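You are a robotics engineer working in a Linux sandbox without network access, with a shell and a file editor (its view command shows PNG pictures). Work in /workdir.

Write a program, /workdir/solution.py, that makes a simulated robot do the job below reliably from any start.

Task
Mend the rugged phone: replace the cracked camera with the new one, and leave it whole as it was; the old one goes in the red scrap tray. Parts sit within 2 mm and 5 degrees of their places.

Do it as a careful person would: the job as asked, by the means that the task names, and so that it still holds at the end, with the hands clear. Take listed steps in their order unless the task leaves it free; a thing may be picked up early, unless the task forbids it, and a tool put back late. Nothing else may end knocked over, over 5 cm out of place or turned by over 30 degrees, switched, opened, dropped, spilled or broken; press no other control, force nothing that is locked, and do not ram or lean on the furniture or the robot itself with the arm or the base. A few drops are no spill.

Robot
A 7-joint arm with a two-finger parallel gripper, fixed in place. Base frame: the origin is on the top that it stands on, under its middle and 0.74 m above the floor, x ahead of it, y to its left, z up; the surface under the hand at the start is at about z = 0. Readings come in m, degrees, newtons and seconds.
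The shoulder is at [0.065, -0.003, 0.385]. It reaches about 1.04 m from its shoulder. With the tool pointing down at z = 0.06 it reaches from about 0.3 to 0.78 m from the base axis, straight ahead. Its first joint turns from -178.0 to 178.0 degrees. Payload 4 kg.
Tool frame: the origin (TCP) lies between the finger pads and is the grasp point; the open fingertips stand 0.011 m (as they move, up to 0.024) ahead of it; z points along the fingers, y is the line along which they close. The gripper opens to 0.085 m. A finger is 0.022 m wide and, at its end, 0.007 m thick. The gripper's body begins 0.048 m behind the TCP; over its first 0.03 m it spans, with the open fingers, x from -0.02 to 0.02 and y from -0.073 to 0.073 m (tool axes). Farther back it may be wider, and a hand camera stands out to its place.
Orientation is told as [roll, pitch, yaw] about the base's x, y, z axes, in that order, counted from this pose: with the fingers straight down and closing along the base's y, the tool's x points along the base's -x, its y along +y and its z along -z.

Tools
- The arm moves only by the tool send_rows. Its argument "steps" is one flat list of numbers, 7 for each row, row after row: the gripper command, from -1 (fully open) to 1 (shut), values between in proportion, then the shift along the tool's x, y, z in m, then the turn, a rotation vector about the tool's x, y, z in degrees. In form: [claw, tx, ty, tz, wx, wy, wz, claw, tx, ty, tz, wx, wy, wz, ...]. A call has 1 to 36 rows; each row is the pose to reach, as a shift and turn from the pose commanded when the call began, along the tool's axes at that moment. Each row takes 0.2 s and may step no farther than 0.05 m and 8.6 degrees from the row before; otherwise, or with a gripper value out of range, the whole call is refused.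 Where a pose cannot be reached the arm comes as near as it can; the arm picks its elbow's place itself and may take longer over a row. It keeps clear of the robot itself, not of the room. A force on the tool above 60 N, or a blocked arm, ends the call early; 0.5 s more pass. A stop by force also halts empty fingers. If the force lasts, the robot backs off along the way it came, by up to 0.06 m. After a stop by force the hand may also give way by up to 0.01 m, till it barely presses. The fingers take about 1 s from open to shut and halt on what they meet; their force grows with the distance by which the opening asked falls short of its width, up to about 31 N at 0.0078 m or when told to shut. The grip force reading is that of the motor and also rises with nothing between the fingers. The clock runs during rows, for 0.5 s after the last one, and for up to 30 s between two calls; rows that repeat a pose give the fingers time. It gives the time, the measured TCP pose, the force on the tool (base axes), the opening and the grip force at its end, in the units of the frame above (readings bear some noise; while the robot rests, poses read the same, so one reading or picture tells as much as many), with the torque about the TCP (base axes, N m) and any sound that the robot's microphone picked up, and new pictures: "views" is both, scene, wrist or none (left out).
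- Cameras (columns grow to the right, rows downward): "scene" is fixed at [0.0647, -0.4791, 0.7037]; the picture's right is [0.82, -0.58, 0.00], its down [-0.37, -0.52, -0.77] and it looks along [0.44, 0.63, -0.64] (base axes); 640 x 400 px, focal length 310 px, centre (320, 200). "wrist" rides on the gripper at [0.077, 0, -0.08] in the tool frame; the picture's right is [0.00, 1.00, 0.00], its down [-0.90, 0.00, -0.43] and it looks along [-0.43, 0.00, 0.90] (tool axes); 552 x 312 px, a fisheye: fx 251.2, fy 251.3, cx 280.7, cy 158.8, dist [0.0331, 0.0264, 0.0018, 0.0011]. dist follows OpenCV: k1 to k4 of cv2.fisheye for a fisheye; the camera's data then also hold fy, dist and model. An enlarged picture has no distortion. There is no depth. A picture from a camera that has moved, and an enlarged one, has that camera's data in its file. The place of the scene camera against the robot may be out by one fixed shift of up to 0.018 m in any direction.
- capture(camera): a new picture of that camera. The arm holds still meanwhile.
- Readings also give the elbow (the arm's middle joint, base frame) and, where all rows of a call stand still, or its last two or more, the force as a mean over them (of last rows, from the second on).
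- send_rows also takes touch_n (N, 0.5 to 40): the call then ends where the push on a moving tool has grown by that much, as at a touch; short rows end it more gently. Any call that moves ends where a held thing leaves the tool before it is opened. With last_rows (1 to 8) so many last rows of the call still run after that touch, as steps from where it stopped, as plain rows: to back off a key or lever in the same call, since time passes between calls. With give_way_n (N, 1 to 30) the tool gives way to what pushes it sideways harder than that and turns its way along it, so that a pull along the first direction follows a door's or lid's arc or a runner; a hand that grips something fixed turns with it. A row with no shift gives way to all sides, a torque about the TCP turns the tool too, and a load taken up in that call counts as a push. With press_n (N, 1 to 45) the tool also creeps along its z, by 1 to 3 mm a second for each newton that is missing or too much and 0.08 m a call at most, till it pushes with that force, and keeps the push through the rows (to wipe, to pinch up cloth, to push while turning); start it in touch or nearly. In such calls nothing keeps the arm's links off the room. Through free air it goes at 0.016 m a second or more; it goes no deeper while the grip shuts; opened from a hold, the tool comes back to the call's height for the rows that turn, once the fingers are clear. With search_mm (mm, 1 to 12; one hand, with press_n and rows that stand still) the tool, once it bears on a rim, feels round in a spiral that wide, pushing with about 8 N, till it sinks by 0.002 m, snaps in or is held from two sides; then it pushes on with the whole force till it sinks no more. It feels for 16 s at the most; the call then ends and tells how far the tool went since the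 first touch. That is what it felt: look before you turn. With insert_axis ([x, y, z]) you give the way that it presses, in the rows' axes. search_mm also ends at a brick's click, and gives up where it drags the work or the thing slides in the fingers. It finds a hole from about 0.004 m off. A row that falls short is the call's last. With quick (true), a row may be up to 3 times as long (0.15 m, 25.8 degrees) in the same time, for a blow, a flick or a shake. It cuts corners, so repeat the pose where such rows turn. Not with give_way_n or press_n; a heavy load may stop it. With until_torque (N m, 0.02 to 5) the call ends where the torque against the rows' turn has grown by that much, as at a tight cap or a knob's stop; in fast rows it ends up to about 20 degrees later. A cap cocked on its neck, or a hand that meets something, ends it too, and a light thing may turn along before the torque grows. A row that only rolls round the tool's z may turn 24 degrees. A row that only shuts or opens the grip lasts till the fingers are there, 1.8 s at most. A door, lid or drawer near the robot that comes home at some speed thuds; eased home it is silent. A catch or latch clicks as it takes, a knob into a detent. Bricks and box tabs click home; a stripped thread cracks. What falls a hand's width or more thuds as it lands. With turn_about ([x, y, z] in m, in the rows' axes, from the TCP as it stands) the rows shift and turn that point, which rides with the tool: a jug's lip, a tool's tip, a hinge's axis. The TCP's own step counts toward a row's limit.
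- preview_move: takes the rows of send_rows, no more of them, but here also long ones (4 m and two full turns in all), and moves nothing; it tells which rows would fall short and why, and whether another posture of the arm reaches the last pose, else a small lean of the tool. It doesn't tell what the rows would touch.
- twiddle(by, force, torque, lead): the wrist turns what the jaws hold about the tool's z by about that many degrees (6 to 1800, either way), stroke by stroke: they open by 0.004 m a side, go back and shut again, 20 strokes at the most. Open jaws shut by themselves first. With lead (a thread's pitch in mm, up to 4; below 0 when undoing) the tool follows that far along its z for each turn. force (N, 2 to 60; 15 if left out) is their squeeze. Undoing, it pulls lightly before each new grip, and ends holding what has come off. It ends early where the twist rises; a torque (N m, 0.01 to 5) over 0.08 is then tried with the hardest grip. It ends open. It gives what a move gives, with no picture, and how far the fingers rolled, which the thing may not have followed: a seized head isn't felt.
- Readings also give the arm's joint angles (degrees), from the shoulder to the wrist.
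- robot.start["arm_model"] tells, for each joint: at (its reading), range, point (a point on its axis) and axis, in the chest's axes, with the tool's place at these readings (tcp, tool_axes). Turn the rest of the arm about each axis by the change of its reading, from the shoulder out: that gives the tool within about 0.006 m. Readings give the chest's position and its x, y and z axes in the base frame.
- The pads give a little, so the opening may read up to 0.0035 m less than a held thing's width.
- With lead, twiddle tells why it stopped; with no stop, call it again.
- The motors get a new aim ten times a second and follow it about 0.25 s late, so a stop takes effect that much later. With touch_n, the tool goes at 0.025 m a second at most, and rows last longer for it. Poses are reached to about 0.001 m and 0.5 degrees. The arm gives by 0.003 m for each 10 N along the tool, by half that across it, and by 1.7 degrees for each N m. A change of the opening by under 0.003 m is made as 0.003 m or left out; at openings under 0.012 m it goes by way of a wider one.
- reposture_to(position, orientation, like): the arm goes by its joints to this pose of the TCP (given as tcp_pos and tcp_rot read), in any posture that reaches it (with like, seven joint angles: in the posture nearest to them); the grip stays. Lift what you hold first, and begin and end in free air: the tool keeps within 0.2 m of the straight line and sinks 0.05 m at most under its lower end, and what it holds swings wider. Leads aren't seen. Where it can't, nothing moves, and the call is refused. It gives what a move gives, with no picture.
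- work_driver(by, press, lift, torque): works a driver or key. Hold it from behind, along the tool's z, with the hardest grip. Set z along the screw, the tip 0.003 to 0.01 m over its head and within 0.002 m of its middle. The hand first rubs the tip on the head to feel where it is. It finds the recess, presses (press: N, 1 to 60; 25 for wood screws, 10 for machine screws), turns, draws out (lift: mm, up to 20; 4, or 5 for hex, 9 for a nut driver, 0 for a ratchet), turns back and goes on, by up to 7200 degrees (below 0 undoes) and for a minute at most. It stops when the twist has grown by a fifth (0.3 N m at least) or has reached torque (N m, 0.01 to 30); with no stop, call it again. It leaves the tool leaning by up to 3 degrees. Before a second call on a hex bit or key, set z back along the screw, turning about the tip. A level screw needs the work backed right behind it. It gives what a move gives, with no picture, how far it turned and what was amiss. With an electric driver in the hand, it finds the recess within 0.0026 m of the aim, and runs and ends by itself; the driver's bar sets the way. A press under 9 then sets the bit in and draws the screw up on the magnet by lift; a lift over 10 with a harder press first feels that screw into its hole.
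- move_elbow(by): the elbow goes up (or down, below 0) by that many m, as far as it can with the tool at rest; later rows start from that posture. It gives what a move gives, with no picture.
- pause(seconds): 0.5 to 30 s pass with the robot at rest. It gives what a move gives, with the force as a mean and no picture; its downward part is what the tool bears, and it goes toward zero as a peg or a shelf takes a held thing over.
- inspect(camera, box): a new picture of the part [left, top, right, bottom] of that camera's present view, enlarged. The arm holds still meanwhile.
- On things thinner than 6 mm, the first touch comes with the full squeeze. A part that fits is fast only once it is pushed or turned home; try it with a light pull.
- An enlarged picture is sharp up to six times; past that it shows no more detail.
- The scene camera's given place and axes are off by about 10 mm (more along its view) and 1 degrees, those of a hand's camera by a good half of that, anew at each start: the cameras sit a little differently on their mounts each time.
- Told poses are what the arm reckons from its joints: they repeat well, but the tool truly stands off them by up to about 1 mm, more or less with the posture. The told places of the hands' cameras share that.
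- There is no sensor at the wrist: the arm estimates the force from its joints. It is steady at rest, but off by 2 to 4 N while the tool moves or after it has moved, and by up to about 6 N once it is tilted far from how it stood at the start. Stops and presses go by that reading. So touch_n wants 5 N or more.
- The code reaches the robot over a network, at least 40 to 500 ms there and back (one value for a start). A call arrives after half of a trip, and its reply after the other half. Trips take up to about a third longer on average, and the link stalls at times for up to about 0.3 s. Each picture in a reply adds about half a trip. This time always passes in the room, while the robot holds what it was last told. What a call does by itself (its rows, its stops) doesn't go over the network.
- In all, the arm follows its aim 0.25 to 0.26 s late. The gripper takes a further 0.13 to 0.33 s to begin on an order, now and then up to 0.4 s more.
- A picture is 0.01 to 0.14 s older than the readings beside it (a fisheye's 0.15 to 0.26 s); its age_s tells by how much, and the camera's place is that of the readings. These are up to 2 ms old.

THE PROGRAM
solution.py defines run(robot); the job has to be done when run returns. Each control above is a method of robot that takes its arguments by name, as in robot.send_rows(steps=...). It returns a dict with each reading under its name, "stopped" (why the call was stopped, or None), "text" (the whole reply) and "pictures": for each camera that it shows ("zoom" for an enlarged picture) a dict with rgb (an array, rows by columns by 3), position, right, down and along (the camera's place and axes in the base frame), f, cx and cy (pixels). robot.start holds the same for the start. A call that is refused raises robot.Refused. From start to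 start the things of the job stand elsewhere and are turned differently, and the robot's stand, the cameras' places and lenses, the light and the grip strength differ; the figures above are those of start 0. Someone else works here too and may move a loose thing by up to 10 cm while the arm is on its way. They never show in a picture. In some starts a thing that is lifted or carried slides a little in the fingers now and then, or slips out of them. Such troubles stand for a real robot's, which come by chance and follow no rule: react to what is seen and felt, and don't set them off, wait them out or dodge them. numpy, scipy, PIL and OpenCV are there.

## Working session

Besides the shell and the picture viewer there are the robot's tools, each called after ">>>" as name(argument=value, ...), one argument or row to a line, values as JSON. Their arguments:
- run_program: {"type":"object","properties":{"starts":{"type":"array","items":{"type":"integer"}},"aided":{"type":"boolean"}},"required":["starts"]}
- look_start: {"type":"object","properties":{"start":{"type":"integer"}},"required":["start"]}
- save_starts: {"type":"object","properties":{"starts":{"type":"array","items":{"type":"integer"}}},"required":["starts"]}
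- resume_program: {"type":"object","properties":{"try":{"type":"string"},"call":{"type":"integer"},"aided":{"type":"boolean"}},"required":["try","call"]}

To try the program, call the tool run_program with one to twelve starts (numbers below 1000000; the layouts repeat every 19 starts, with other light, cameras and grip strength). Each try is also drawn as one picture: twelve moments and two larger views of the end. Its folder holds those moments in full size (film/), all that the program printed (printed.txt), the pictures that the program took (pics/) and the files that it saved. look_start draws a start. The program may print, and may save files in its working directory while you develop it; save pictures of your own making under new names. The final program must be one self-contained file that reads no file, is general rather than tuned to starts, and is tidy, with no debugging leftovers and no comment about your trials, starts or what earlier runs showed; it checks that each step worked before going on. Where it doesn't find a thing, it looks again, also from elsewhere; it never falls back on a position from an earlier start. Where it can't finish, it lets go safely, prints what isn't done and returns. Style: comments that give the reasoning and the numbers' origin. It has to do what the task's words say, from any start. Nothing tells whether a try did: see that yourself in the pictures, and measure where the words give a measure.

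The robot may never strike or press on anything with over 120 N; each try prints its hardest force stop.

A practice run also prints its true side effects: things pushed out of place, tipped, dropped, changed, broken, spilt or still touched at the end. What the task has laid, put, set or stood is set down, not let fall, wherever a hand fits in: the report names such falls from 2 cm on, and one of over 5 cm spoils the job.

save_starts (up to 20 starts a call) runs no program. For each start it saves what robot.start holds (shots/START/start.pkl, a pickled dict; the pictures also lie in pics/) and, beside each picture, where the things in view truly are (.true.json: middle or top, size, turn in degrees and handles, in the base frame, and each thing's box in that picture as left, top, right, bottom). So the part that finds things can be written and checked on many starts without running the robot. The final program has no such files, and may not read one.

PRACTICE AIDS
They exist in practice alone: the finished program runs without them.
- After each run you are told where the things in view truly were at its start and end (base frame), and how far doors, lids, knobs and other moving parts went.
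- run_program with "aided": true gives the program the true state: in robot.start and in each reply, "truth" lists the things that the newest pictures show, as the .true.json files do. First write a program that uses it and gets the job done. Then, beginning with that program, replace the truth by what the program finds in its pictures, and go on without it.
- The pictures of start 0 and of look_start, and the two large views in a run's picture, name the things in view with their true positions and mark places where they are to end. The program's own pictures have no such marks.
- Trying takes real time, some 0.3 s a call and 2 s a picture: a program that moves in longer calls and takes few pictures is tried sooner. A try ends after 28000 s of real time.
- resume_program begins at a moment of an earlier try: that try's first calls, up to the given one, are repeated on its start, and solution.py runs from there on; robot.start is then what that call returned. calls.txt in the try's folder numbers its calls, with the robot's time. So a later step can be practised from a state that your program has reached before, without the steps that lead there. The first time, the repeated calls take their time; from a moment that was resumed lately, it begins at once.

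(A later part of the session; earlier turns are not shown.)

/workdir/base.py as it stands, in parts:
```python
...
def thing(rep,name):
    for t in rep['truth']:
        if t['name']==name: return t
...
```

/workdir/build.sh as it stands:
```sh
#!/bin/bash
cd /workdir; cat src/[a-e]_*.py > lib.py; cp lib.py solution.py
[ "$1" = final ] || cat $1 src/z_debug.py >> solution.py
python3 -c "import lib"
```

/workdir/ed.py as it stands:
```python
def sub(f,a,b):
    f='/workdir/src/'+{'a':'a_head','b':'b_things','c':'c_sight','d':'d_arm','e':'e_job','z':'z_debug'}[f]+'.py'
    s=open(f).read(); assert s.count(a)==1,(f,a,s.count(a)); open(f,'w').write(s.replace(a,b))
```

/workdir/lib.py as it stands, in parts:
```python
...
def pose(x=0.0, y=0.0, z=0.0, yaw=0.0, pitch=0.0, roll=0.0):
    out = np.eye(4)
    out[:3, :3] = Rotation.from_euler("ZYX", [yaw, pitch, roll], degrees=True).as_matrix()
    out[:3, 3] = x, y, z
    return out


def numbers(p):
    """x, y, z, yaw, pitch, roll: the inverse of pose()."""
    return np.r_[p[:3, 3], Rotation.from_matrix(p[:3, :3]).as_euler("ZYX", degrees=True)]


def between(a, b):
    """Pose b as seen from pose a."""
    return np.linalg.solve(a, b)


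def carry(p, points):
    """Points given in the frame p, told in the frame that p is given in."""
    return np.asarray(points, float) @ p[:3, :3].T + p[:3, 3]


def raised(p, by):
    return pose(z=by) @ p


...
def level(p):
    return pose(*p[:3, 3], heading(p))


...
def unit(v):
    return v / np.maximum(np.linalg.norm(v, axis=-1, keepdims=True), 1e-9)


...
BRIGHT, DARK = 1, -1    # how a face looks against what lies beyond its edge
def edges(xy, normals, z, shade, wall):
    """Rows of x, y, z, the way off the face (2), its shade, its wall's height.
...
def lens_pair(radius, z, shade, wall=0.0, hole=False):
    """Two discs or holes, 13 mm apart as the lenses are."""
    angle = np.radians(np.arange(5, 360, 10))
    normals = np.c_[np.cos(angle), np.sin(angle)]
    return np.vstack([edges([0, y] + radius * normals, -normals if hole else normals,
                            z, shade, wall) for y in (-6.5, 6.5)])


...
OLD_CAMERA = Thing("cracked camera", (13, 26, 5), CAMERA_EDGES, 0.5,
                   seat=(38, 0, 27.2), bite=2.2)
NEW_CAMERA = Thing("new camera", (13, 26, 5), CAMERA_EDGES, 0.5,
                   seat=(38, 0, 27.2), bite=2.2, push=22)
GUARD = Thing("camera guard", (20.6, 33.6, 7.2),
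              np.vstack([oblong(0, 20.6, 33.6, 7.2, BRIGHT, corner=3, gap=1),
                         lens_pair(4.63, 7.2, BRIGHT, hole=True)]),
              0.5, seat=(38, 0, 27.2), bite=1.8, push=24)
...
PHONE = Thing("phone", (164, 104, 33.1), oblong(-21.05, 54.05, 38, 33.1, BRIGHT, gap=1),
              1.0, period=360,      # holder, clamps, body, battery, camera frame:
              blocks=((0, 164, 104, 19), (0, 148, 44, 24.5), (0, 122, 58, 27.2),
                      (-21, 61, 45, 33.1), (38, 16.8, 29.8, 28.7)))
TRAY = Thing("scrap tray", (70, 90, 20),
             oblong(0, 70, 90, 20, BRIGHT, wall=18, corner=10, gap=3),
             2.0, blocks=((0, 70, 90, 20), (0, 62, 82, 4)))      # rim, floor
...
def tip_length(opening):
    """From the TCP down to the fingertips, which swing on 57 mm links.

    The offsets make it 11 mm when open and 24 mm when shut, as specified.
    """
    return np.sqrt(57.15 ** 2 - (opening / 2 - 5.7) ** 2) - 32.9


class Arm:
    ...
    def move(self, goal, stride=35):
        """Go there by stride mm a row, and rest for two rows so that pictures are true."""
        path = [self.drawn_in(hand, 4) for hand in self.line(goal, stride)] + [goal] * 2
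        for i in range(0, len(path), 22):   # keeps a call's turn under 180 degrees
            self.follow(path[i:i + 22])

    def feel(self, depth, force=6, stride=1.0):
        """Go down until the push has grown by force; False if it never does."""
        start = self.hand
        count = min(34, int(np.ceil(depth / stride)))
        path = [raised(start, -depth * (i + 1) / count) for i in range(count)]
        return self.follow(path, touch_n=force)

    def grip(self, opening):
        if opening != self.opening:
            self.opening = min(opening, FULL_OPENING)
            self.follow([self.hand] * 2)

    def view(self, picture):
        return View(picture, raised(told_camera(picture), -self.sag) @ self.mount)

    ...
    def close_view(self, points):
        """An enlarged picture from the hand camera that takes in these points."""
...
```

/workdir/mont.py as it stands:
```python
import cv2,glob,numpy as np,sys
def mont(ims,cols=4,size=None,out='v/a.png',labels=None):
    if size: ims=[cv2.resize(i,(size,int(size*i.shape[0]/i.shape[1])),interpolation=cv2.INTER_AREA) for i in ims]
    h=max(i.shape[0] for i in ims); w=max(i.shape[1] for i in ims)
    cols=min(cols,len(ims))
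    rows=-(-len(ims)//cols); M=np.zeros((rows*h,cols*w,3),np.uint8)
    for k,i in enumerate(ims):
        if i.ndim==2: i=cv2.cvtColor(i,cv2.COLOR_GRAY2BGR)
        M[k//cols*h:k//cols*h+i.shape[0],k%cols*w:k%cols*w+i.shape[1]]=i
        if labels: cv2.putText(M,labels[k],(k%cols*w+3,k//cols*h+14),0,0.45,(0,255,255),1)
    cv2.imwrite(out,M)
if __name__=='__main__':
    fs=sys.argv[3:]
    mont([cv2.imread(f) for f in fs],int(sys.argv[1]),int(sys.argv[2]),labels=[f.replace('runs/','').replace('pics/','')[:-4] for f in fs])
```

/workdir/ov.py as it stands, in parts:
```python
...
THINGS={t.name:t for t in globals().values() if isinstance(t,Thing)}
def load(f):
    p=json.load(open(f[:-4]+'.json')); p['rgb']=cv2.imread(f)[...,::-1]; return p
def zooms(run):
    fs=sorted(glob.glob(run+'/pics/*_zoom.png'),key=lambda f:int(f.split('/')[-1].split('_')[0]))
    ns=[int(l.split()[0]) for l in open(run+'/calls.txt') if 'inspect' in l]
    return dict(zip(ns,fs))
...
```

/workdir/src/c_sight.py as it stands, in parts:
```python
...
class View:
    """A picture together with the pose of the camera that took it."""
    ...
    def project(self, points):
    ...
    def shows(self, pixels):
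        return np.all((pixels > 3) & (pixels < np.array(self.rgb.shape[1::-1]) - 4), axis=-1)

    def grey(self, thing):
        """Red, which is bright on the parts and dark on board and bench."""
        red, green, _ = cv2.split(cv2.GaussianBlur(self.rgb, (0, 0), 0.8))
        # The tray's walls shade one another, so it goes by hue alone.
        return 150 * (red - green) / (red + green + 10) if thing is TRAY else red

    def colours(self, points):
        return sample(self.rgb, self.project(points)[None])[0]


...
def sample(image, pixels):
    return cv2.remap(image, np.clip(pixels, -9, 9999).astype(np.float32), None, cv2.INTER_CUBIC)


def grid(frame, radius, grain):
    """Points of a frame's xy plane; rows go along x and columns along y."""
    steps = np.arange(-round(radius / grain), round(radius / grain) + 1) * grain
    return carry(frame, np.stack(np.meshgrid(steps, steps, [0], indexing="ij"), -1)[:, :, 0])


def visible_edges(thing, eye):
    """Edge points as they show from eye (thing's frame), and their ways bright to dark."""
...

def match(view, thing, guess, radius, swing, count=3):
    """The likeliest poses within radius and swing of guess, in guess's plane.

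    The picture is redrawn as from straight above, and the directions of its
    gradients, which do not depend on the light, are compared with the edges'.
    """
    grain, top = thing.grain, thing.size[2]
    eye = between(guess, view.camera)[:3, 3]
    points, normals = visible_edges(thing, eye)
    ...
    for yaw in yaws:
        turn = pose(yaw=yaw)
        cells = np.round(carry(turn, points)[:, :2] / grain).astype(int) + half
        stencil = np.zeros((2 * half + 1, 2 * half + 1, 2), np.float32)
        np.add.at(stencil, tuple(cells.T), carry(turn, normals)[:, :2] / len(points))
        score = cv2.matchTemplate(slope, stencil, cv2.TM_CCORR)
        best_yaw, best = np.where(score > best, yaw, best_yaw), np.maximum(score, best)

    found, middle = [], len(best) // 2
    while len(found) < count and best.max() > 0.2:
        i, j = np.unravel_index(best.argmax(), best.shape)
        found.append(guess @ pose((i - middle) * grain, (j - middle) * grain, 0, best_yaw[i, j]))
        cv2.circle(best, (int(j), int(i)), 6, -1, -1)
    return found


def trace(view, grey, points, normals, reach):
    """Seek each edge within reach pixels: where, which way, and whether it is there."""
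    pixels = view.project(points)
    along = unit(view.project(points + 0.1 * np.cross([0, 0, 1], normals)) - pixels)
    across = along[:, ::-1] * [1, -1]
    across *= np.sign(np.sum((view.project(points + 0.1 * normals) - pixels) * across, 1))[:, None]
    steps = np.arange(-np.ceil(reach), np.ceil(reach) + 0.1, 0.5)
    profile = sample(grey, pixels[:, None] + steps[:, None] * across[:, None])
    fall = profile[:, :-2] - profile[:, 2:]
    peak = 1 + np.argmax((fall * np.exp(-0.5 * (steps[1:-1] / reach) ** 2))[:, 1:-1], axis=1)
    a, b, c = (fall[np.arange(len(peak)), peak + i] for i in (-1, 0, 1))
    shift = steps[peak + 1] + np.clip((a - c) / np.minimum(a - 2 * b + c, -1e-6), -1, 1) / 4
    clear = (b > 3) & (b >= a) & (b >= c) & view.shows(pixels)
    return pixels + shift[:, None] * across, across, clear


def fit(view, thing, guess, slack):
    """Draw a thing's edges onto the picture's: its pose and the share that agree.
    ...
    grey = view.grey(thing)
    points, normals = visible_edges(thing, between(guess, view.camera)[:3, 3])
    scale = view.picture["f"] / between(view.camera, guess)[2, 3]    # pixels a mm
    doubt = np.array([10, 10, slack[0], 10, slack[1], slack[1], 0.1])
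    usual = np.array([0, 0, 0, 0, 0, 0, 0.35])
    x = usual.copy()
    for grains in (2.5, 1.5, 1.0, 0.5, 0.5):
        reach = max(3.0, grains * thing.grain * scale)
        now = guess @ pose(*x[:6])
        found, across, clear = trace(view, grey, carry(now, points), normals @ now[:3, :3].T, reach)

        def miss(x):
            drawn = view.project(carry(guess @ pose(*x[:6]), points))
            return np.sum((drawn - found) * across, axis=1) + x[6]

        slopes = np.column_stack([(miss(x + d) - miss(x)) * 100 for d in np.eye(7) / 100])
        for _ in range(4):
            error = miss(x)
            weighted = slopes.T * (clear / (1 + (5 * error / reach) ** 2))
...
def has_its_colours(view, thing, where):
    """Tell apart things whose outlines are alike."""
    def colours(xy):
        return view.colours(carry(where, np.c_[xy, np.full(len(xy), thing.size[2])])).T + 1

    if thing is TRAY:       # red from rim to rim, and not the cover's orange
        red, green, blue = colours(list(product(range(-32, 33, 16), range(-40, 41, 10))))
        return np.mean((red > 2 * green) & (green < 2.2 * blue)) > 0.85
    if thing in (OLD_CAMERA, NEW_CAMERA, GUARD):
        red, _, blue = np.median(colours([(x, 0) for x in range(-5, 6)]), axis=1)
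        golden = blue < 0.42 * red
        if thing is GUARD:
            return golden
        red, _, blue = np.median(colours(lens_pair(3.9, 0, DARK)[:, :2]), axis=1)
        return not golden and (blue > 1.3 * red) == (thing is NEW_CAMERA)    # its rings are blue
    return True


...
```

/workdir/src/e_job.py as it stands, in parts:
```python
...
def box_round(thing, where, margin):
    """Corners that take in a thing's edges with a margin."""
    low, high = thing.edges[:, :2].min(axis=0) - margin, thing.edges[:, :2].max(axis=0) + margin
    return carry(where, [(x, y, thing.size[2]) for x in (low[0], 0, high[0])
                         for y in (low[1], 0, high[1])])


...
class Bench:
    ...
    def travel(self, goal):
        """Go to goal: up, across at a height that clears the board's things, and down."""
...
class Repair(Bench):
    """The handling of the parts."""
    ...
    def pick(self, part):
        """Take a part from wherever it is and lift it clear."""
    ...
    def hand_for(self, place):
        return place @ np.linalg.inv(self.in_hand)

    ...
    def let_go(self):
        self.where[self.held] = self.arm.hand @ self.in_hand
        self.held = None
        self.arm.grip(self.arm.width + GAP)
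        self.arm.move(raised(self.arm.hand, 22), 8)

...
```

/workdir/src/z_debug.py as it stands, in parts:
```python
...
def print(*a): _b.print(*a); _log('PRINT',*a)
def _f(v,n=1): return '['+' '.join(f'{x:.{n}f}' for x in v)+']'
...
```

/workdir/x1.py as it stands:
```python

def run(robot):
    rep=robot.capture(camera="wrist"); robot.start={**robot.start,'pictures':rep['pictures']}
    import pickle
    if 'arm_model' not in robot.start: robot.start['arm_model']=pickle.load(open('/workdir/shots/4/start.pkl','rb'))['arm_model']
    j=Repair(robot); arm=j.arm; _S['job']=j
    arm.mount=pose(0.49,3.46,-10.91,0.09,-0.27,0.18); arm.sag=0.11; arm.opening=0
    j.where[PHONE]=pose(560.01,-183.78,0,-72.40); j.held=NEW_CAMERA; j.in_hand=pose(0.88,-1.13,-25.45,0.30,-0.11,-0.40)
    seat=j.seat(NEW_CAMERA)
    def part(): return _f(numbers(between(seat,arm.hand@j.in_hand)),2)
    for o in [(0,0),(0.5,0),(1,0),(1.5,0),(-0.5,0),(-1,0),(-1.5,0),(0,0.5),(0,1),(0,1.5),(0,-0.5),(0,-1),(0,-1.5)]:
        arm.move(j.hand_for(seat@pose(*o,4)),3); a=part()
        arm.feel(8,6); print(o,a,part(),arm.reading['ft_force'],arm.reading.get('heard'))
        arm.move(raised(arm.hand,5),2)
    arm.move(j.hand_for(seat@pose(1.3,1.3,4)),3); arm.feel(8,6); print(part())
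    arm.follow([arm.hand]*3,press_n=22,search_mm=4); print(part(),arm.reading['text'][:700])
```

```bash
cd /workdir && L(){ cut -c1-175; }; echo S1; sed -n '/== fit_in new/,$p' runs/015_start1/log.txt | grep -v "^==" | head -n 22 | L; echo S12;  sed -n '/== fit_in new/,$p' runs/015_start12/log.txt | grep -v "^==" | head -n 24 | L; echo S15; grep -E "see new" runs/015_start15/log.txt | head -n 8 | L; echo S11; grep -B4 "== put_down" runs/015_start11/log.txt | grep "see scrap" | L; echo S0; grep -A40 "slipped" runs/015_start0/log.txt | grep -v "^==" | head -n 24 | L
```

```text
S1
95 send 2  t 141.4 [40.4 -150.4 57.4 0.0 0.1 -0.3] F [1.4, 0.6, 1.2] w 85.3 j4,7 95.3 94.3   
96 send 3  t 142.6 [40.4 -150.1 66.1 0.0 0.1 -0.2] F [1.4, 0.3, 0.6] w 85.3 j4,7 95.3 94.6   
97 send 9  t 145.1 [68.0 91.6 78.9 0.1 -0.1 -0.3] F [0.6, -1.1, 0.3] w 85.3 j4,7 20.1 109.1   
98    see new camera [0.83, 0.37, 0.38] [44.92 104.88 14.15 0.08 0.10 0.21]  r25 0.2s
   -> best_grip [-90   0   5]
99 send 15  t 149.2 [44.6 100.6 66.5 -89.8 0.1 0.1] F [0.8, 0.0, -0.3] w 85.3 j4,7 23.0 18.7   
100 send 2  t 151.1 [44.6 100.6 66.6 -89.8 0.1 0.1] F [1.0, 0.1, -0.3] w 21.7 j4,7 23.0 18.7   
101    see new camera [0.87, 0.26, 0.28] [44.87 105.15 14.25 -0.00 0.03 -0.08]  r8 0.1s
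102 send 8 {'touch_n': 8} t 153.6 [45.4 100.3 40.6 -90.2 0.1 0.1] F [0.0, -0.7, -0.4] w 21.7 j4,7 22.2 18.5   
103 send 2  t 155.0 [45.5 99.8 40.2 -90.3 0.1 0.1] F [0.5, 0.7, -0.9] w 12.7 j4,7 22.5 18.4   
104 send 9  t 157.4 [45.7 100.0 51.9 -90.3 0.1 0.1] F [0.5, 0.7, 0.0] w 12.7 j4,7 22.8 18.4   
105    see new camera [0.9, 0.1, 0.11] None  r10 0.1s
105    see new camera [0.95, 0.23] None  r10 0.0s
105    see new camera [0.93] None  r10 0.0s
105    see new camera [0.22, 0.17, 0.22] None  r10 0.1s
105    see new camera [0.3, 0.09, 0.16] None  r10 0.1s
PRINT Once more, since the new camera does not show in the fingers.
106 send 6  t 159.5 [45.4 99.7 68.7 -90.3 0.1 0.1] F [0.9, -0.2, -1.0] w 12.7 j4,7 23.2 18.3   
107 send 7  t 161.6 [-34.8 94.6 67.8 -90.3 -0.0 -0.1] F [-0.2, -0.5, -0.3] w 12.7 j4,7 40.8 8.4   
108    see new camera [0.9, 0.2, 0.09] None  r10 0.1s
108    see new camera [0.34, 0.19, 0.08] None  r10 0.1s
108    see new camera [0.93, 0.27, 0.07] None  r10 0.1s
S12
95 send 2  t 138.5 [40.7 -148.6 56.4 0.2 0.0 -0.6] F [-3.7, 1.6, -1.2] w 84.8 j4,7 120.8 122.3   
96 send 3  t 139.8 [40.0 -148.4 66.7 0.2 0.0 -0.6] F [-1.6, 0.1, -0.2] w 84.8 j4,7 121.0 122.1   
97 send 10  t 142.4 [74.0 105.4 79.5 0.2 0.2 -0.2] F [-1.8, 0.8, 0.9] w 84.8 j4,7 69.5 114.4   
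98    see new camera [0.88, 0.39, 0.36] [44.63 105.40 14.37 0.01 0.52 0.14]  r25 0.2s
   -> best_grip [0 0 0]
99 send 3  t 144.0 [44.9 105.4 65.9 -0.1 -0.2 0.2] F [-1.8, -0.8, 1.9] w 84.8 j4,7 73.7 111.3   
100 send 2  t 146.1 [45.0 105.3 65.7 -0.1 -0.2 0.2] F [-1.8, -0.8, 1.8] w 33.9 j4,7 73.6 111.3   
101    see new camera [0.92, 0.12, 0.23] [44.58 105.33 14.54 0.03 0.02 0.21]  r8 0.1s
102 send 8 {'touch_n': 8} t 148.4 [44.5 105.1 40.6 -0.2 0.4 0.1] F [-0.9, 3.2, 1.6] w 33.9 j4,7 73.0 111.4   
103 send 2  t 150.2 [44.6 105.8 43.1 -0.2 0.3 0.2] F [-2.9, 1.5, 5.0] w 0.0 j4,7 73.0 111.4   
104 send 2  t 152.2 [44.6 105.7 43.1 -0.2 0.4 0.1] F [-1.7, 1.5, 0.5] w 33.9 j4,7 72.9 111.4   
PRINT Once more, since the fingers did not close on the new camera.
105 send 7  t 154.2 [44.3 105.6 63.8 -0.2 0.4 0.1] F [-2.5, 0.1, -1.5] w 33.9 j4,7 73.1 111.2   
106 send 2  t 156.0 [44.3 105.6 63.6 -0.2 0.4 0.1] F [-2.5, 0.0, -1.5] w 85.1 j4,7 73.1 111.2   
107 send 3  t 157.2 [44.1 105.8 66.0 -0.2 0.4 0.1] F [-2.2, 0.5, -1.0] w 85.1 j4,7 73.1 111.2   
108 send 3  t 158.4 [74.4 104.9 80.2 -0.2 -0.1 0.2] F [-1.1, 1.1, 2.2] w 85.1 j4,7 70.3 113.3   
109    see new camera [0.2, 0.16, 0.2] None  r25 0.2s
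109    see new camera [0.23, 0.14, 0.09] None  r25 0.2s
109    see new camera [0.17, 0.23, 0.13] None  r25 0.2s
110 send 6  t 160.8 [34.9 106.1 200.5 0.2 -0.2 -0.2] F [-2.5, 2.1, 0.4] w 85.1 j4,7 70.4 110.6   
111    see new camera [0.42, 0.51, 0.54] None  r130 1.6s
111    see new camera [0.27, 0.43, 0.42] None  r130 1.4s
111    see new camera [0.52, 0.5, 0.45] None  r130 1.5s
112 send 3  t 166.7 [8.1 119.4 199.6 -0.1 0.0 -0.2] F [-1.5, 0.8, 1.6] w 85.1 j4,7 69.5 107.5   
S15
22    see new camera [0.92, 0.42, 0.33] None  r130 1.5s
22    see new camera [0.96, 0.37, 0.38] None  r130 1.5s
22    see new camera [0.78, 0.44, 0.39] None  r130 1.5s
24    see new camera [0.28, 0.38, 0.22] None  r130 1.6s
24    see new camera [0.25, 0.24, 0.27] None  r130 1.4s
24    see new camera [0.41, 0.36, 0.4] None  r130 1.4s
26    see new camera [0.51, 0.42, 0.4] None  r130 1.5s
26    see new camera [0.53, 0.41, 0.33] None  r130 1.4s
S11
108    see scrap tray [0.91, 0.5, 0.36] None  r15 0.1s
S0
PRINT Once more, since the part slipped out of the fingers.
176 send 3  t 309.7 [-0.0 -1.0 66.5 -0.0 0.4 -0.1] F [0.4, 0.0, -0.4] w 0.0 j4,7 73.1 107.3   
177 send 6  t 311.7 [-0.0 -66.1 65.9 -0.0 0.4 0.0] F [0.6, 0.6, 0.7] w 0.0 j4,7 88.5 108.7   
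178    see phone [0.54, 0.44, 0.32] None  r8 0.1s
179 send 12  t 315.5 [-187.8 -69.4 65.1 -0.0 0.4 -0.1] F [0.0, -0.3, 0.3] w 0.0 j4,7 95.2 91.3   
180 send 3  t 316.9 [-187.8 -69.1 63.5 0.5 0.3 -0.5] F [-0.1, -0.2, 0.5] w 0.0 j4,7 94.5 91.6   
181    see cover [] None  r10 0.0s
181    see cover [] None  r10 0.0s
181    see cover [] None  r10 0.0s
181    see cover [] None  r10 0.0s
181    see cover [] None  r10 0.0s
PRINT Once more, since the cover does not show in the fingers.
182 send 3  t 318.9 [-187.7 -69.0 65.8 0.5 0.3 -0.5] F [0.1, 0.4, 0.1] w 0.0 j4,7 94.5 91.5   
183 send 2  t 321.5 [-187.8 -69.1 65.6 0.5 0.3 -0.5] F [0.0, 0.2, 0.0] w 85.3 j4,7 94.5 91.5   
184 send 4  t 323.2 [-177.5 -68.9 129.8 -0.0 -0.1 0.1] F [0.0, 0.5, 0.3] w 85.3 j4,7 94.5 90.9   
185    see cover [] None  r25 0.6s
185    see cover [] None  r25 0.6s
185    see cover [] None  r25 0.6s
186 send 5  t 327.3 [-200.4 -67.9 199.2 -0.0 -0.1 0.1] F [0.7, 0.3, 0.4] w 85.3 j4,7 91.4 88.6   
187    see cover [0.33, 0.33, 0.33] None  r130 2.5s
187    see cover [0.46, 0.44, 0.42] None  r130 2.0s
187    see cover [] None  r130 2.1s
188 send 11  t 337.5 [8.4 119.6 199.4 -0.0 -0.1 -0.0] F [-0.3, -0.5, 0.0] w 85.3 j4,7 21.8 104.8   
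189    see cover [0.36, 0.56, 0.93] [-0.16 -4.45 25.50 0.20 -0.46 1.04]  r130 2.1s
```

```bash
cd /workdir && python3 ov.py 3 480 runs/015_start1 105 runs/015_start15 22 runs/015_start11 108 runs/015_start12 101 109 111;  grep -B6 "slipped" runs/015_start{0,7,11}/log.txt -h | cut -c1-175; grep -h -A12 "slipped" runs/015_start{7,11}/log.txt | grep see | cut -c1-175
```

```text
171 send 12  t 302.9 [-0.0 -65.9 66.3 0.1 0.3 -0.2] F [-0.6, 0.8, -0.4] w 58.0 j4,7 88.5 108.3   
172 send 3  t 304.4 [0.0 -66.0 64.4 0.1 0.3 -0.2] F [-0.5, 0.8, 0.0] w 58.0 j4,7 88.4 108.3   
173    see phone [0.97, 0.59, 0.15] [0.55 0.29 0.65 0.08 -0.03 0.15]  r8 0.1s
== lower_onto
174 send 3  t 306.4 [-0.6 -65.9 64.7 -0.0 0.3 -0.2] F [-0.2, 0.7, -0.6] w 58.0 j4,7 88.4 108.3   
175 send 6  t 308.3 [-0.0 -1.0 66.6 -0.0 0.4 0.0] F [0.2, -0.3, -0.4] w 29.5 j4,7 73.2 107.3 stopped in row 6: the held thing left the tool;   
PRINT Once more, since the part slipped out of the fingers.
--
78 send 3  t 158.5 [38.2 -0.6 73.7 -0.5 0.3 0.2] F [0.5, 0.3, 0.2] w 85.3 j4,7 81.1 109.0   
79 send 2  t 160.7 [38.2 -0.7 73.5 -0.5 0.4 0.2] F [0.6, 0.3, 0.1] w 34.5 j4,7 81.0 109.0   
80    see cracked camera [0.93, 0.38, 0.33] [38.03 0.07 27.33 -0.05 0.04 0.07]  r8 0.1s
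81 send 7 {'touch_n': 8} t 163.9 [38.1 0.1 53.3 0.0 0.0 -0.1] F [-0.2, 0.7, 0.9] w 34.5 j4,7 80.9 108.4   
82 send 2  t 165.8 [37.8 -0.7 53.7 0.0 -0.1 -0.3] F [-2.6, 0.3, 1.7] w 26.0 j4,7 80.9 108.4   
83 send 9  t 168.3 [38.7 -0.1 66.1 0.0 -0.1 -0.1] F [-0.6, 1.3, -0.1] w 0.0 j4,7 81.0 108.8 stopped in row 9: the held thing left the tool;  HEARD pop 
PRINT Once more, since the part slipped out of the fingers.
--
81 send 6 {'touch_n': 8} t 156.3 [37.8 -0.3 53.2 0.1 0.1 -0.0] F [0.4, -1.7, 1.2] w 34.5 j4,7 48.3 90.2   
82 send 2  t 158.3 [37.6 -0.8 54.0 0.2 0.0 -0.1] F [-1.4, -3.1, 2.2] w 26.1 j4,7 48.3 90.2   
83 send 8  t 160.9 [37.7 0.7 65.1 0.2 0.1 0.0] F [0.5, -2.0, -1.1] w 26.1 j4,7 48.1 90.4  HEARD pop 
84    see cracked camera [0.9, 0.36, 0.31] [37.85 1.19 38.20 -0.02 -0.14 0.28] hand [0.20 0.53 -26.87 -0.24 -0.24 0.28] r10 0.1s
85 send 3  t 163.2 [37.9 0.5 69.6 0.1 0.1 -0.0] F [0.0, -1.4, -1.3] w 26.1 j4,7 48.1 90.5   
86 send 11  t 164.9 [64.5 -71.4 68.4 0.2 0.1 0.2] F [0.2, -1.1, 0.0] w 0.0 j4,7 67.4 86.9 stopped in row 5: the held thing left the tool;   
PRINT Once more, since the part slipped out of the fingers.
87    see scrap tray [0.79, 0.49, 0.35] [39.47 -150.03 4.00 -0.05 0.09 0.02]  r25 0.1s
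89    see cracked camera [0.94, 0.41, 0.49] [37.95 5.77 28.60 0.51 -0.19 4.62]  r25 0.2s
90    see scrap tray [0.69, 0.45, 0.39] [40.07 -149.94 4.14 0.20 0.10 0.02]  r25 0.1s
92    see cracked camera [] None  r25 0.1s
92    see cracked camera [] None  r25 0.1s
92    see cracked camera [0.3, 0.23, 0.15] None  r25 0.2s
```

View /workdir/v/a.png

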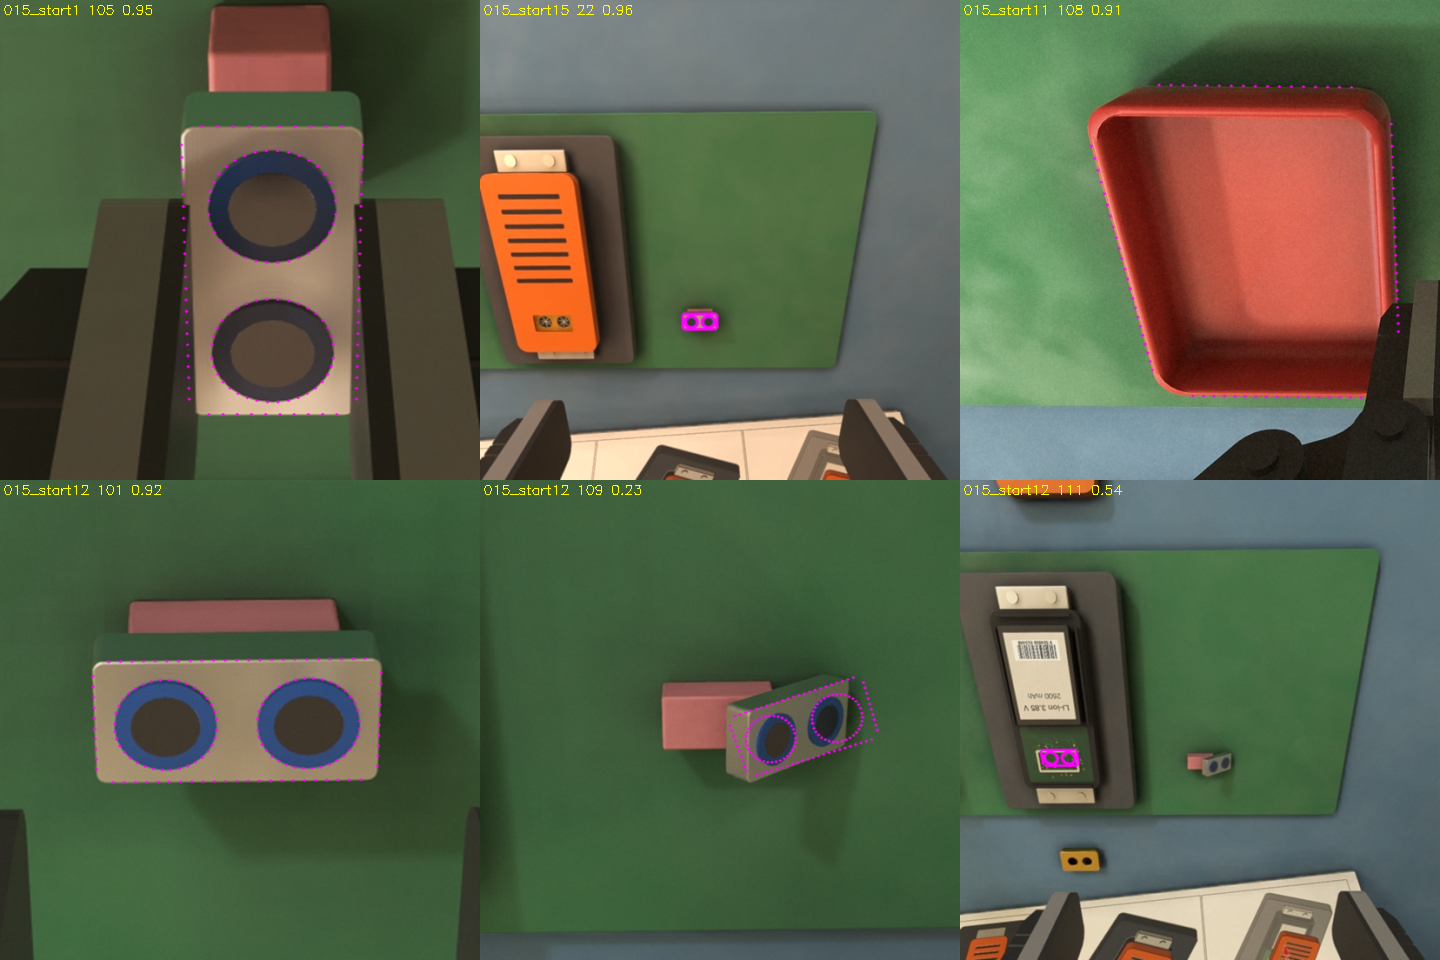

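```bash
cd /workdir && grep -E "mount" runs/015_start12/log.txt; sed -n '/== pick cracked/,/hand \[/p' runs/015_start12/log.txt | cut -c1-170; cat > res.py <<'EOF'

def resumed(robot,run):
    import pickle,re
    rep=robot.capture(camera="wrist"); robot.start={**robot.start,'pictures':rep['pictures']}
    if 'arm_model' not in robot.start: robot.start['arm_model']=pickle.load(open('/workdir/shots/4/start.pkl','rb'))['arm_model']
    j=Repair(robot); _S['job']=j
    v=[float(x) for x in re.findall(r'-?\d+\.\d+',run)]
    j.arm.mount=pose(*v[:6]); j.arm.sag=v[6]; j.where[PHONE]=pose(*v[7:]); j.arm.opening=0 if robot.start['gripper_force']>15 else j.arm.width
    return j,j.arm
EOF
(cat res.py; cat <<EOF
def run(robot):
    j,arm=resumed(robot,"$(grep mount runs/015_start12/log.txt)")
    seat=j.seat(OLD_CAMERA)
    for bite in (0.2,0.6,0.9,1.2,1.5,1.8,2.2,2.6,3.0,3.4):
        arm.grip(34); arm.move(seat@pose(z=bite+tip_length(26)+6),3)
        arm.move(seat@pose(z=bite+tip_length(26)),3); a=numbers(between(seat,arm.hand))
        arm.grip(0); b=numbers(between(seat,arm.hand))
        print(bite,round(a[2]-tip_length(26),2),round(b[2]-tip_length(26),2),'y',_f([a[1],b[1]]),'w',arm.width,arm.reading['ft_force'],arm.reading['gripper_force'],arm.reading.get('heard'))
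EOF
) > x1.py; ./build.sh x1.py
```

```text
mount [-3.79 -5.65 -10.06 0.56 -0.30 0.59] sag -0.2 phone [515.92 145.15 0.00 -48.95 0.00 0.00]
== pick cracked camera
== find cracked camera
76 send 3  t 113.3 [72.7 0.6 80.0 -0.2 0.2 0.0] F [-2.9, 0.1, -0.5] w 85.1 j4,7 92.8 119.5   
77    see cracked camera [0.9, 0.41, 0.43] [38.62 0.56 27.04 -0.12 -4.32 0.16]  r25 0.2s
== best_grip cracked camera
   -> best_grip [0 0 0]
78 send 3  t 115.0 [38.3 0.0 73.9 -0.2 -0.3 0.1] F [-1.1, 0.7, -0.3] w 85.1 j4,7 96.9 115.8   
79 send 2  t 116.8 [38.3 0.0 73.7 -0.2 -0.3 0.1] F [-1.1, 0.7, -0.4] w 33.9 j4,7 96.9 115.8   
80    see cracked camera [0.92, 0.32, 0.4] [38.05 0.24 27.22 -0.09 0.03 -0.02]  r8 0.1s
81 send 7 {'touch_n': 8} t 119.0 [38.2 0.4 52.9 -0.2 -0.3 0.1] F [-1.6, 2.0, 2.4] w 33.9 j4,7 96.7 115.5   
82 send 2  t 120.5 [37.9 0.5 52.6 0.2 0.0 -0.3] F [-2.6, 0.4, -0.3] w 25.9 j4,7 96.2 115.8   
83 send 9  t 122.9 [38.2 0.6 65.5 0.2 0.0 -0.3] F [-2.6, 1.0, 1.0] w 25.9 j4,7 96.3 115.8  HEARD pop 
84    see cracked camera [0.95, 0.31, 0.36] [38.07 0.17 40.30 0.07 0.57 0.31] hand [-0.18 -0.31 -25.20 -0.18 0.57 0.61] r10 0.1s
```

>>> resume_program(
  try="runs/015_start12",
  call=78,
  aided=true,
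)

```text
start 12: the program ran to its end; ended at 176 s after 41 calls; force stops 0; side effects: rp old is still touched; picture: runs/016_start12/film.png
truly, at the start (base frame, m): clamped phone middle [0.516, 0.146, 0.019], turned -139.0 degrees; new camera middle [0.624, 0.182, 0.017], turned -139.0 degrees; camera guard middle [0.541, 0.118, 0.031], turned -139.0 degrees; rugged cover middle [0.516, 0.146, 0.032], turned -139.0 degrees; cracked camera middle [0.541, 0.118, 0.03], turned -139.0 degrees; scrap top [0.429, 0.017, 0.009], turned -139.0 degrees; green job board middle [0.516, 0.146, 0.007], turned -139.0 degrees; red scrap tray middle [0.429, 0.017, 0.015], turned -139.0 degrees
truly, at the end (base frame, m): clamped phone middle [0.516, 0.146, 0.019], turned -139.0 degrees; new camera middle [0.624, 0.182, 0.017], turned -139.0 degrees; camera guard middle [0.605, 0.038, 0.004], turned -138.0 degrees; rugged cover middle [0.404, 0.293, 0.005], turned -139.0 degrees; cracked camera middle [0.54, 0.117, 0.031], turned -139.0 degrees; scrap top [0.429, 0.017, 0.009], turned -139.0 degrees; green job board middle [0.516, 0.146, 0.007], turned -139.0 degrees; red scrap tray middle [0.429, 0.017, 0.015], turned -139.0 degrees; leaflet middle [0.737, -0.028, 0.133], turned -131.0 degrees; long battery middle [0.342, -0.087, 0.016], turned -135.0 degrees; new screen middle [0.237, -0.088, 0.016], turned -135.0 degrees; red silicone pad middle [0.341, -0.192, 0.017], turned -135.0 degrees; parts board middle [0.276, -0.153, 0.007], turned -135.0 degrees
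0.2 0.42 1.62 y [0.2 0.6] w 25.9 [-0.7, 1.6, 4.9] 34.1 pop
0.6 0.82 1.42 y [-0.1 0.1] w 25.9 [-1.9, 2.1, 3.0] 33.5 pop
0.9 0.62 1.52 y [-0.1 0.1] w 25.9 [-2.8, 2.3, 2.4] 33.5 pop
1.2 1.42 1.72 y [-0.5 0.2] w 25.9 [-1.2, 4.1, 0.3] 33.8 pop
1.5 1.82 1.92 y [0.2 0.3] w 25.9 [-1.7, -0.2, 0.9] 34.0 None
1.8 1.72 1.92 y [-1.0 0.1] w 25.9 [-0.4, 3.1, 1.5] 34.0 None
2.2 2.22 2.52 y [0.0 0.1] w 25.9 [-2.2, 1.7, 1.7] 33.9 None
2.6 2.62 3.02 y [-0.3 0.4] w 25.9 [1.0, 3.1, 1.7] 33.3 snap
3.0 3.22 5.02 y [0.2 1.6] w 0.0 [-0.7, 0.6, 5.6] 24.2 pop
3.4 2.72 2.92 y [-0.4 0.0] w 25.9 [-2.1, 3.0, 2.1] 33.7 None
```

```bash
cd /workdir && cat > col.py <<'EOF'
from ov import *
import re,collections
R=collections.defaultdict(list)
for run in sorted(sum([glob.glob(g) for g in sys.argv[1:]],[])):
    Z=zooms(run); log=open(run+'/log.txt').read(); F=pickle.load(open(run+'/fits.pkl','rb'))
    for n in Z:
        fs=[f for f in F if f[0]==n]
        if not fs: continue
        f=max(fs,key=lambda f:f[6])
        if f[6]<0.66: continue
        th=THINGS[f[1]]; v=View(load(Z[n]),f[2]); r=re.search(rf'^{n}    see.* r(\d+)',log,re.M).group(1)
        C=lambda xy: v.colours(carry(f[5],np.c_[xy,np.full(len(xy),th.size[2])])).T+1
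        R[th.name,r,'q'].append(f[6])
        if th in(OLD_CAMERA,NEW_CAMERA,GUARD):
            a=np.median(C([(x,0) for x in range(-5,6)]),axis=1); R[th.name,r,'face'].append(a[2]/a[0])
            if th is not GUARD:
                b=np.median(v.colours(carry(f[5],lens_pair(3.9,5.8,DARK)[:,:3]))+1,axis=0); R[th.name,r,'ring'].append(b[2]/b[0]); R[th.name,r,'rel'].append(b[2]/b[0]/(a[2]/a[0]))
                c=np.median(v.colours(carry(f[5],lens_pair(1.8,5.8,DARK)[:,:3]))+1,axis=0);R[th.name,r,'rel2'].append(b[2]/b[0]/(c[2]/c[0]))
        if th is TRAY:
            a=C(list(product(range(-32,33,16),range(-40,41,10)))); R[th.name,r,'rg'].append(np.percentile(a[0]/a[1],15)); R[th.name,r,'gb'].append(np.percentile(a[1]/a[2],85))
for k in sorted(R,key=lambda k:(k[2],k[0],k[1])): print(*k,len(R[k]),np.round(np.percentile(R[k],[0,50,100]),2))
EOF
python3 col.py 'runs/015_*'
```

```text
camera guard 10 face 38 [0.18 0.19 0.22]
camera guard 130 face 1 [0.18 0.18 0.18]
camera guard 25 face 20 [0.18 0.19 0.22]
camera guard 8 face 39 [0.18 0.2  0.22]
cracked camera 10 face 24 [0.63 0.67 0.8 ]
cracked camera 130 face 1 [0.77 0.77 0.77]
cracked camera 25 face 28 [0.63 0.68 0.76]
cracked camera 8 face 24 [0.62 0.67 0.75]
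new camera 10 face 28 [0.64 0.67 0.81]
new camera 130 face 19 [0.58 0.67 0.76]
new camera 25 face 23 [0.64 0.69 0.76]
new camera 8 face 20 [0.64 0.67 0.75]
scrap tray 130 gb 18 [1.42 3.17 3.8 ]
scrap tray 15 gb 11 [1.35 1.47 1.54]
scrap tray 25 gb 24 [1.31 1.46 1.65]
camera guard 10 q 38 [0.72 0.84 0.94]
camera guard 130 q 1 [0.9 0.9 0.9]
camera guard 25 q 20 [0.76 0.92 0.98]
camera guard 8 q 39 [0.84 0.91 0.96]
cover 10 q 39 [0.82 0.93 0.97]
cover 130 q 1 [0.93 0.93 0.93]
cover 25 q 20 [0.86 0.94 0.98]
cover 30 q 60 [0.76 0.9  0.96]
cover 8 q 47 [0.87 0.94 0.98]
cover 90 q 12 [0.84 0.92 0.98]
cracked camera 10 q 24 [0.75 0.93 0.99]
cracked camera 130 q 1 [0.9 0.9 0.9]
cracked camera 25 q 28 [0.8  0.89 0.99]
cracked camera 8 q 24 [0.86 0.93 0.96]
new camera 10 q 28 [0.71 0.9  0.97]
new camera 130 q 19 [0.81 0.94 1.  ]
new camera 25 q 23 [0.81 0.91 0.97]
new camera 8 q 20 [0.86 0.91 0.93]
phone 8 q 25 [0.86 0.93 0.99]
scrap tray 130 q 18 [0.66 0.78 0.85]
scrap tray 15 q 11 [0.79 0.86 0.94]
scrap tray 25 q 24 [0.69 0.82 0.94]
cracked camera 10 rel 24 [0.92 1.05 1.14]
cracked camera 130 rel 1 [0.82 0.82 0.82]
cracked camera 25 rel 28 [1.01 1.1  1.13]
cracked camera 8 rel 24 [1.02 1.11 1.17]
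new camera 10 rel 28 [1.69 2.77 3.64]
new camera 130 rel 19 [0.83 2.13 2.66]
new camera 25 rel 23 [3.59 4.44 4.73]
new camera 8 rel 20 [2.94 3.57 4.2 ]
cracked camera 10 rel2 24 [0.49 1.06 1.16]
cracked camera 130 rel2 1 [0.74 0.74 0.74]
cracked camera 25 rel2 28 [0.77 0.92 1.12]
cracked camera 8 rel2 24 [0.49 1.07 1.14]
new camera 10 rel2 28 [1.64 2.6  3.32]
new camera 130 rel2 19 [0.8  1.59 2.22]
new camera 25 rel2 23 [1.81 2.17 3.77]
new camera 8 rel2 20 [1.45 3.45 4.  ]
scrap tray 130 rg 18 [1.06 1.11 3.17]
scrap tray 15 rg 11 [1.96 3.2  3.54]
scrap tray 25 rg 24 [2.92 3.19 3.54]
cracked camera 10 ring 24 [0.6  0.71 0.87]
cracked camera 130 ring 1 [0.63 0.63 0.63]
cracked camera 25 ring 28 [0.69 0.74 0.84]
cracked camera 8 ring 24 [0.68 0.73 0.84]
new camera 10 ring 28 [1.12 1.84 2.75]
new camera 130 ring 19 [0.58 1.4  1.83]
new camera 25 ring 23 [2.47 3.02 3.36]
new camera 8 ring 20 [2.18 2.41 3.03]
```

```bash
cd /workdir && python3 - <<'EOF'
from ed import sub
f='src/c_sight.py'; s=open(f).read()
a=s.index("def match("); b=s.index("    found, middle = [], len(best) // 2")
s=s[:a]+'''def match(view, thing, guess, radius, swing, tilt, count=3):
    """The likeliest poses within radius and swing of guess, in guess's plane.

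    The picture is redrawn as from straight above, and the directions of its
    gradients, which do not depend on the light, are compared with the edges'.
    tilt is the pitch and roll of the thing out of that plane.
    """
    grain, top = max(thing.grain, radius / 170), thing.size[2]     # no finer than the picture
    half = int((np.hypot(*thing.edges[:, :2].T).max() + top / 2 + 4) / grain)
    pixels = view.project(grid(guess @ pose(z=top), radius + half * grain, grain / 2))
    plan = cv2.GaussianBlur(sample(view.grey(thing), pixels), (0, 0), 1.6)[::2, ::2]
    seen = cv2.erode(view.shows(pixels)[::2, ::2].astype(np.uint8), np.ones((5, 5)))
    slope = -np.dstack(np.gradient(plan)) * seen[..., None]
    slope /= np.linalg.norm(slope, axis=2, keepdims=True) + 4    # 4 grey levels: noise

    step = np.degrees(3 / half)     # moves the outermost edge by under 3 pixels
    swing = swing if any(tilt) else min(swing, thing.period / 2)
    tilted = pose(0, 0, top, 0, *tilt) @ pose(z=-top)
    eye = between(guess, view.camera)[:3, 3]
    best = best_yaw = -1.0
    for yaw in np.linspace(-swing, swing, 2 * int(np.ceil(swing / step)) + 1):
        turn = pose(yaw=yaw) @ tilted
        points, normals = visible_edges(thing, carry(np.linalg.inv(turn), eye))
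        points, normals = carry(turn, points), normals @ turn[:3, :3].T
        points = eye + (points - eye) * (top - eye[2]) / (points[:, 2:] - eye[2])
        cells = np.clip(np.round(points[:, :2] / grain), -half, half).astype(int) + half
        stencil = np.zeros((2 * half + 1, 2 * half + 1, 2), np.float32)
        np.add.at(stencil, tuple(cells.T), normals[:, :2] / len(points))
        score = cv2.matchTemplate(slope, stencil, cv2.TM_CCORR)
        best_yaw, best = np.where(score > best, yaw, best_yaw), np.maximum(score, best)

'''+s[b:]
open(f,'w').write(s)
sub('c',"        found.append(guess @ pose((i - middle) * grain, (j - middle) * grain, 0, best_yaw[i, j]))\n",
"        step = pose((i - middle) * grain, (j - middle) * grain, 0, best_yaw[i, j])\n        found.append(guess @ step @ tilted)\n")
sub('c','''def trace(view, grey, points, normals, reach):
    """Seek each edge within reach pixels: where, which way, and whether it is there."""
    pixels = view.project(points)
    along = unit(view.project(points + 0.1 * np.cross([0, 0, 1], normals)) - pixels)
    across = along[:, ::-1] * [1, -1]
    across *= np.sign(np.sum((view.project(points + 0.1 * normals) - pixels) * across, 1))[:, None]
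''','''def trace(view, grey, where, points, normals, reach):
    """Seek each edge within reach pixels: where, which way, and whether it is there."""
    pixels, along, beyond = (view.project(carry(where, points + 0.1 * way))
                             for way in (0, np.cross([0, 0, 1], normals), normals))
    across = unit(along - pixels)[:, ::-1] * [1, -1]
    across *= np.sign(np.sum((beyond - pixels) * across, axis=1))[:, None]
''')
sub('c','''        now = guess @ pose(*x[:6])
        found, across, clear = trace(view, grey, carry(now, points), normals @ now[:3, :3].T, reach)
''','''        found, across, clear = trace(view, grey, guess @ pose(*x[:6]), points, normals, reach)
''')
sub('c',"(red > 2 * green)","(red > 1.5 * green)")
sub('c','''        red, _, blue = np.median(colours([(x, 0) for x in range(-5, 6)]), axis=1)
        golden = blue < 0.42 * red
        if thing is GUARD:
            return golden
        red, _, blue = np.median(colours(lens_pair(3.9, 0, DARK)[:, :2]), axis=1)
        return not golden and (blue > 1.3 * red) == (thing is NEW_CAMERA)    # its rings are blue
''','''        face = blueness([(x, 0) for x in range(-5, 6)])     # gold 0.2, steel 0.7
        if thing is GUARD:
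            return face < 0.42
        blue_rings = blueness(lens_pair(3.9, 0, DARK)[:, :2]) > 1.35 * face
        return face > 0.42 and blue_rings == (thing is NEW_CAMERA)
''')
sub('c','''    if thing is TRAY:       # red from''','''    def blueness(xy):
        red, _, blue = np.median(colours(xy), axis=1)
        return blue / red

    if thing is TRAY:       # red from''')
EOF
./build.sh; cat > t1.py <<'EOF'
from ov import *
import time
run='runs/015_start12'; Z=zooms(run); F=pickle.load(open(run+'/fits.pkl','rb'))
g=best(run,101)[5]; P=pose(515.92,145.15,0,-48.95); ims=[]
for n,r in((109,25),(111,130),(113,130)):
    v=View(load(Z[n]),best(run,n)[2])
    for tilt in((0,0),(0,25),(0,45),(30,0),(55,0)):
        t=time.process_time()
        fs=[fit(v,NEW_CAMERA,p,(6,15)) for p in match(v,NEW_CAMERA,level(g),r,180,tilt)]
        f=max(fs,key=lambda f:f[1]); print(n,tilt,[round(f[1],2) for f in fs],np.round(numbers(between(P,f[0])),1),has_its_colours(v,NEW_CAMERA,f[0]),round(time.process_time()-t,2))
EOF
python3 t1.py
```

```text
109 (0, 0) [np.float64(0.23), np.float64(0.78), np.float64(0.15)] [ 44.5 116.6  12.8  -0.    0.2 -41.4] True 0.22
109 (0, 25) [np.float64(0.87), np.float64(0.39), np.float64(0.41)] [ 4.460e+01  1.166e+02  1.260e+01  1.800e+02 -1.000e-01  4.150e+01] True 0.35
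109 (0, 45) [np.float64(0.88), np.float64(0.38), np.float64(0.28)] [ 4.460e+01  1.166e+02  1.260e+01  1.800e+02 -1.000e-01  4.150e+01] True 0.41
109 (30, 0) [np.float64(0.18), np.float64(0.28), np.float64(0.26)] [  49.   124.     7.1 -169.6   37.7  -22.8] True 0.4
109 (55, 0) [np.float64(0.2), np.float64(0.18), np.float64(0.18)] [  48.2  122.8   11.  -160.2   47.4    3. ] True 0.41
111 (0, 0) [np.float64(0.53), np.float64(0.43), np.float64(0.47)] [36.2 -1.4 14.9 -4.  14.4 -6.6] False 0.66
111 (0, 25) [np.float64(0.85), np.float64(0.49), np.float64(0.4)] [ 45.1 116.6  12.  179.1  -0.9  41.7] True 1.08
111 (0, 45) [np.float64(0.88), np.float64(0.42), np.float64(0.36)] [ 45.1 116.6  12.1 178.9  -1.   41.8] True 1.12
111 (30, 0) [np.float64(0.41), np.float64(0.4), np.float64(0.51)] [  47.4  122.    15.  -162.2   46.9    0.5] True 1.11
111 (55, 0) [np.float64(0.44), np.float64(0.36), np.float64(0.3)] [135.5   2.   17.6 178.9  44.4  -7.9] False 1.1
113 (0, 0) [np.float64(0.51), np.float64(0.56), np.float64(0.45)] [37.3 -1.7 15.  -3.1 12.1 -4.5] False 0.77
113 (0, 25) [np.float64(0.51), np.float64(0.6), np.float64(0.39)] [ 40.3 -13.7  13.4  82.1  12.2  26.3] False 1.21
113 (0, 45) [np.float64(0.86), np.float64(0.34), np.float64(0.41)] [ 45.2 116.4  12.6 179.1  -0.6  41.6] True 1.36
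113 (30, 0) [np.float64(0.5), np.float64(0.32), np.float64(0.36)] [ 130.6    2.6   14.3 -179.    22.3   -4.1] False 1.29
113 (55, 0) [np.float64(0.51), np.float64(0.4), np.float64(0.35)] [138.3  -0.5  16.4 -97.1  80.3  90.7] False 1.36
```

```bash
cd /workdir && grep "see camera guard" runs/015_start12/log.txt | tail -n 1; (cat res.py; cat <<EOF
def run(robot):
    j,arm=resumed(robot,"$(grep mount runs/015_start12/log.txt)")
    seat=j.seat(OLD_CAMERA); P=j.where[PHONE]; j.held=OLD_CAMERA; j.in_hand=pose(-0.18,-0.31,-25.2)
    arm.move(raised(j.hand_for(seat@pose(yaw=179)),20)); arm.move(raised(j.hand_for(seat@pose(yaw=180)),5),3); arm.feel(20,22); print('turned',arm.reading.get('heard'))
    arm.move(raised(arm.hand,20),2); print(arm.reading.get('heard'),arm.width)
    def flip(spot,L,H,W):
        # L along x, H up; turn by 90 about y
        for k in range(2):
            c=spot@pose(z=H/2)
            tips=c@pose(pitch=-35)
            tips=tips@pose(-5,0,0); low=carry(tips,[(-11,0,0),(11,0,0)])[:,2].min(); tips=raised(tips,0.8-low)
            hand=tips@pose(z=tip_length(W)); arm.grip(W+8); arm.move(raised(hand,30)); arm.move(hand,3); arm.grip(0); print('w',arm.width,arm.reading['ft_force'])
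            rel=between(c,hand); arm.move(raised(hand,20),3)
            goal=spot@pose(z=L/2,pitch=90)@rel
            arm.move(raised(goal,20)); arm.feel(30); print(_f(numbers(between(goal,arm.hand))),arm.width); arm.grip(W+10); arm.move(raised(arm.hand,40),5)
            arm.grip(85); j.held=None
            for yaw in (0,179):
                arm.move(spot@pose(z=62,yaw=yaw)); arm.close_view(box_round(GUARD,spot,12))
            L,H=H,L
    spot=P@pose(-190,130,0)
    j.travel(raised(j.hand_for(spot),5)); arm.feel(10); j.let_go()
    flip(spot,13,5,26)
    j.where[GUARD]=P@pose(140,-3,0); j.pick(GUARD); spot=P@pose(-190,180,0)
    j.travel(raised(j.hand_for(spot),5)); arm.feel(10); j.let_go()
    flip(spot,20.6,7.2,33.6)
EOF
) > x1.py; python3 - <<'EOF'
from ed import sub
sub('e',"match(view, outline, guess, radius, swing)]","match(view, outline, guess, radius, swing, (0, 0))]")
EOF
./build.sh x1.py
```

```text
69    see camera guard [0.87, 0.9, 0.14] [140.34 -3.33 -0.12 0.33 0.11 0.15]  r8 0.1s
```

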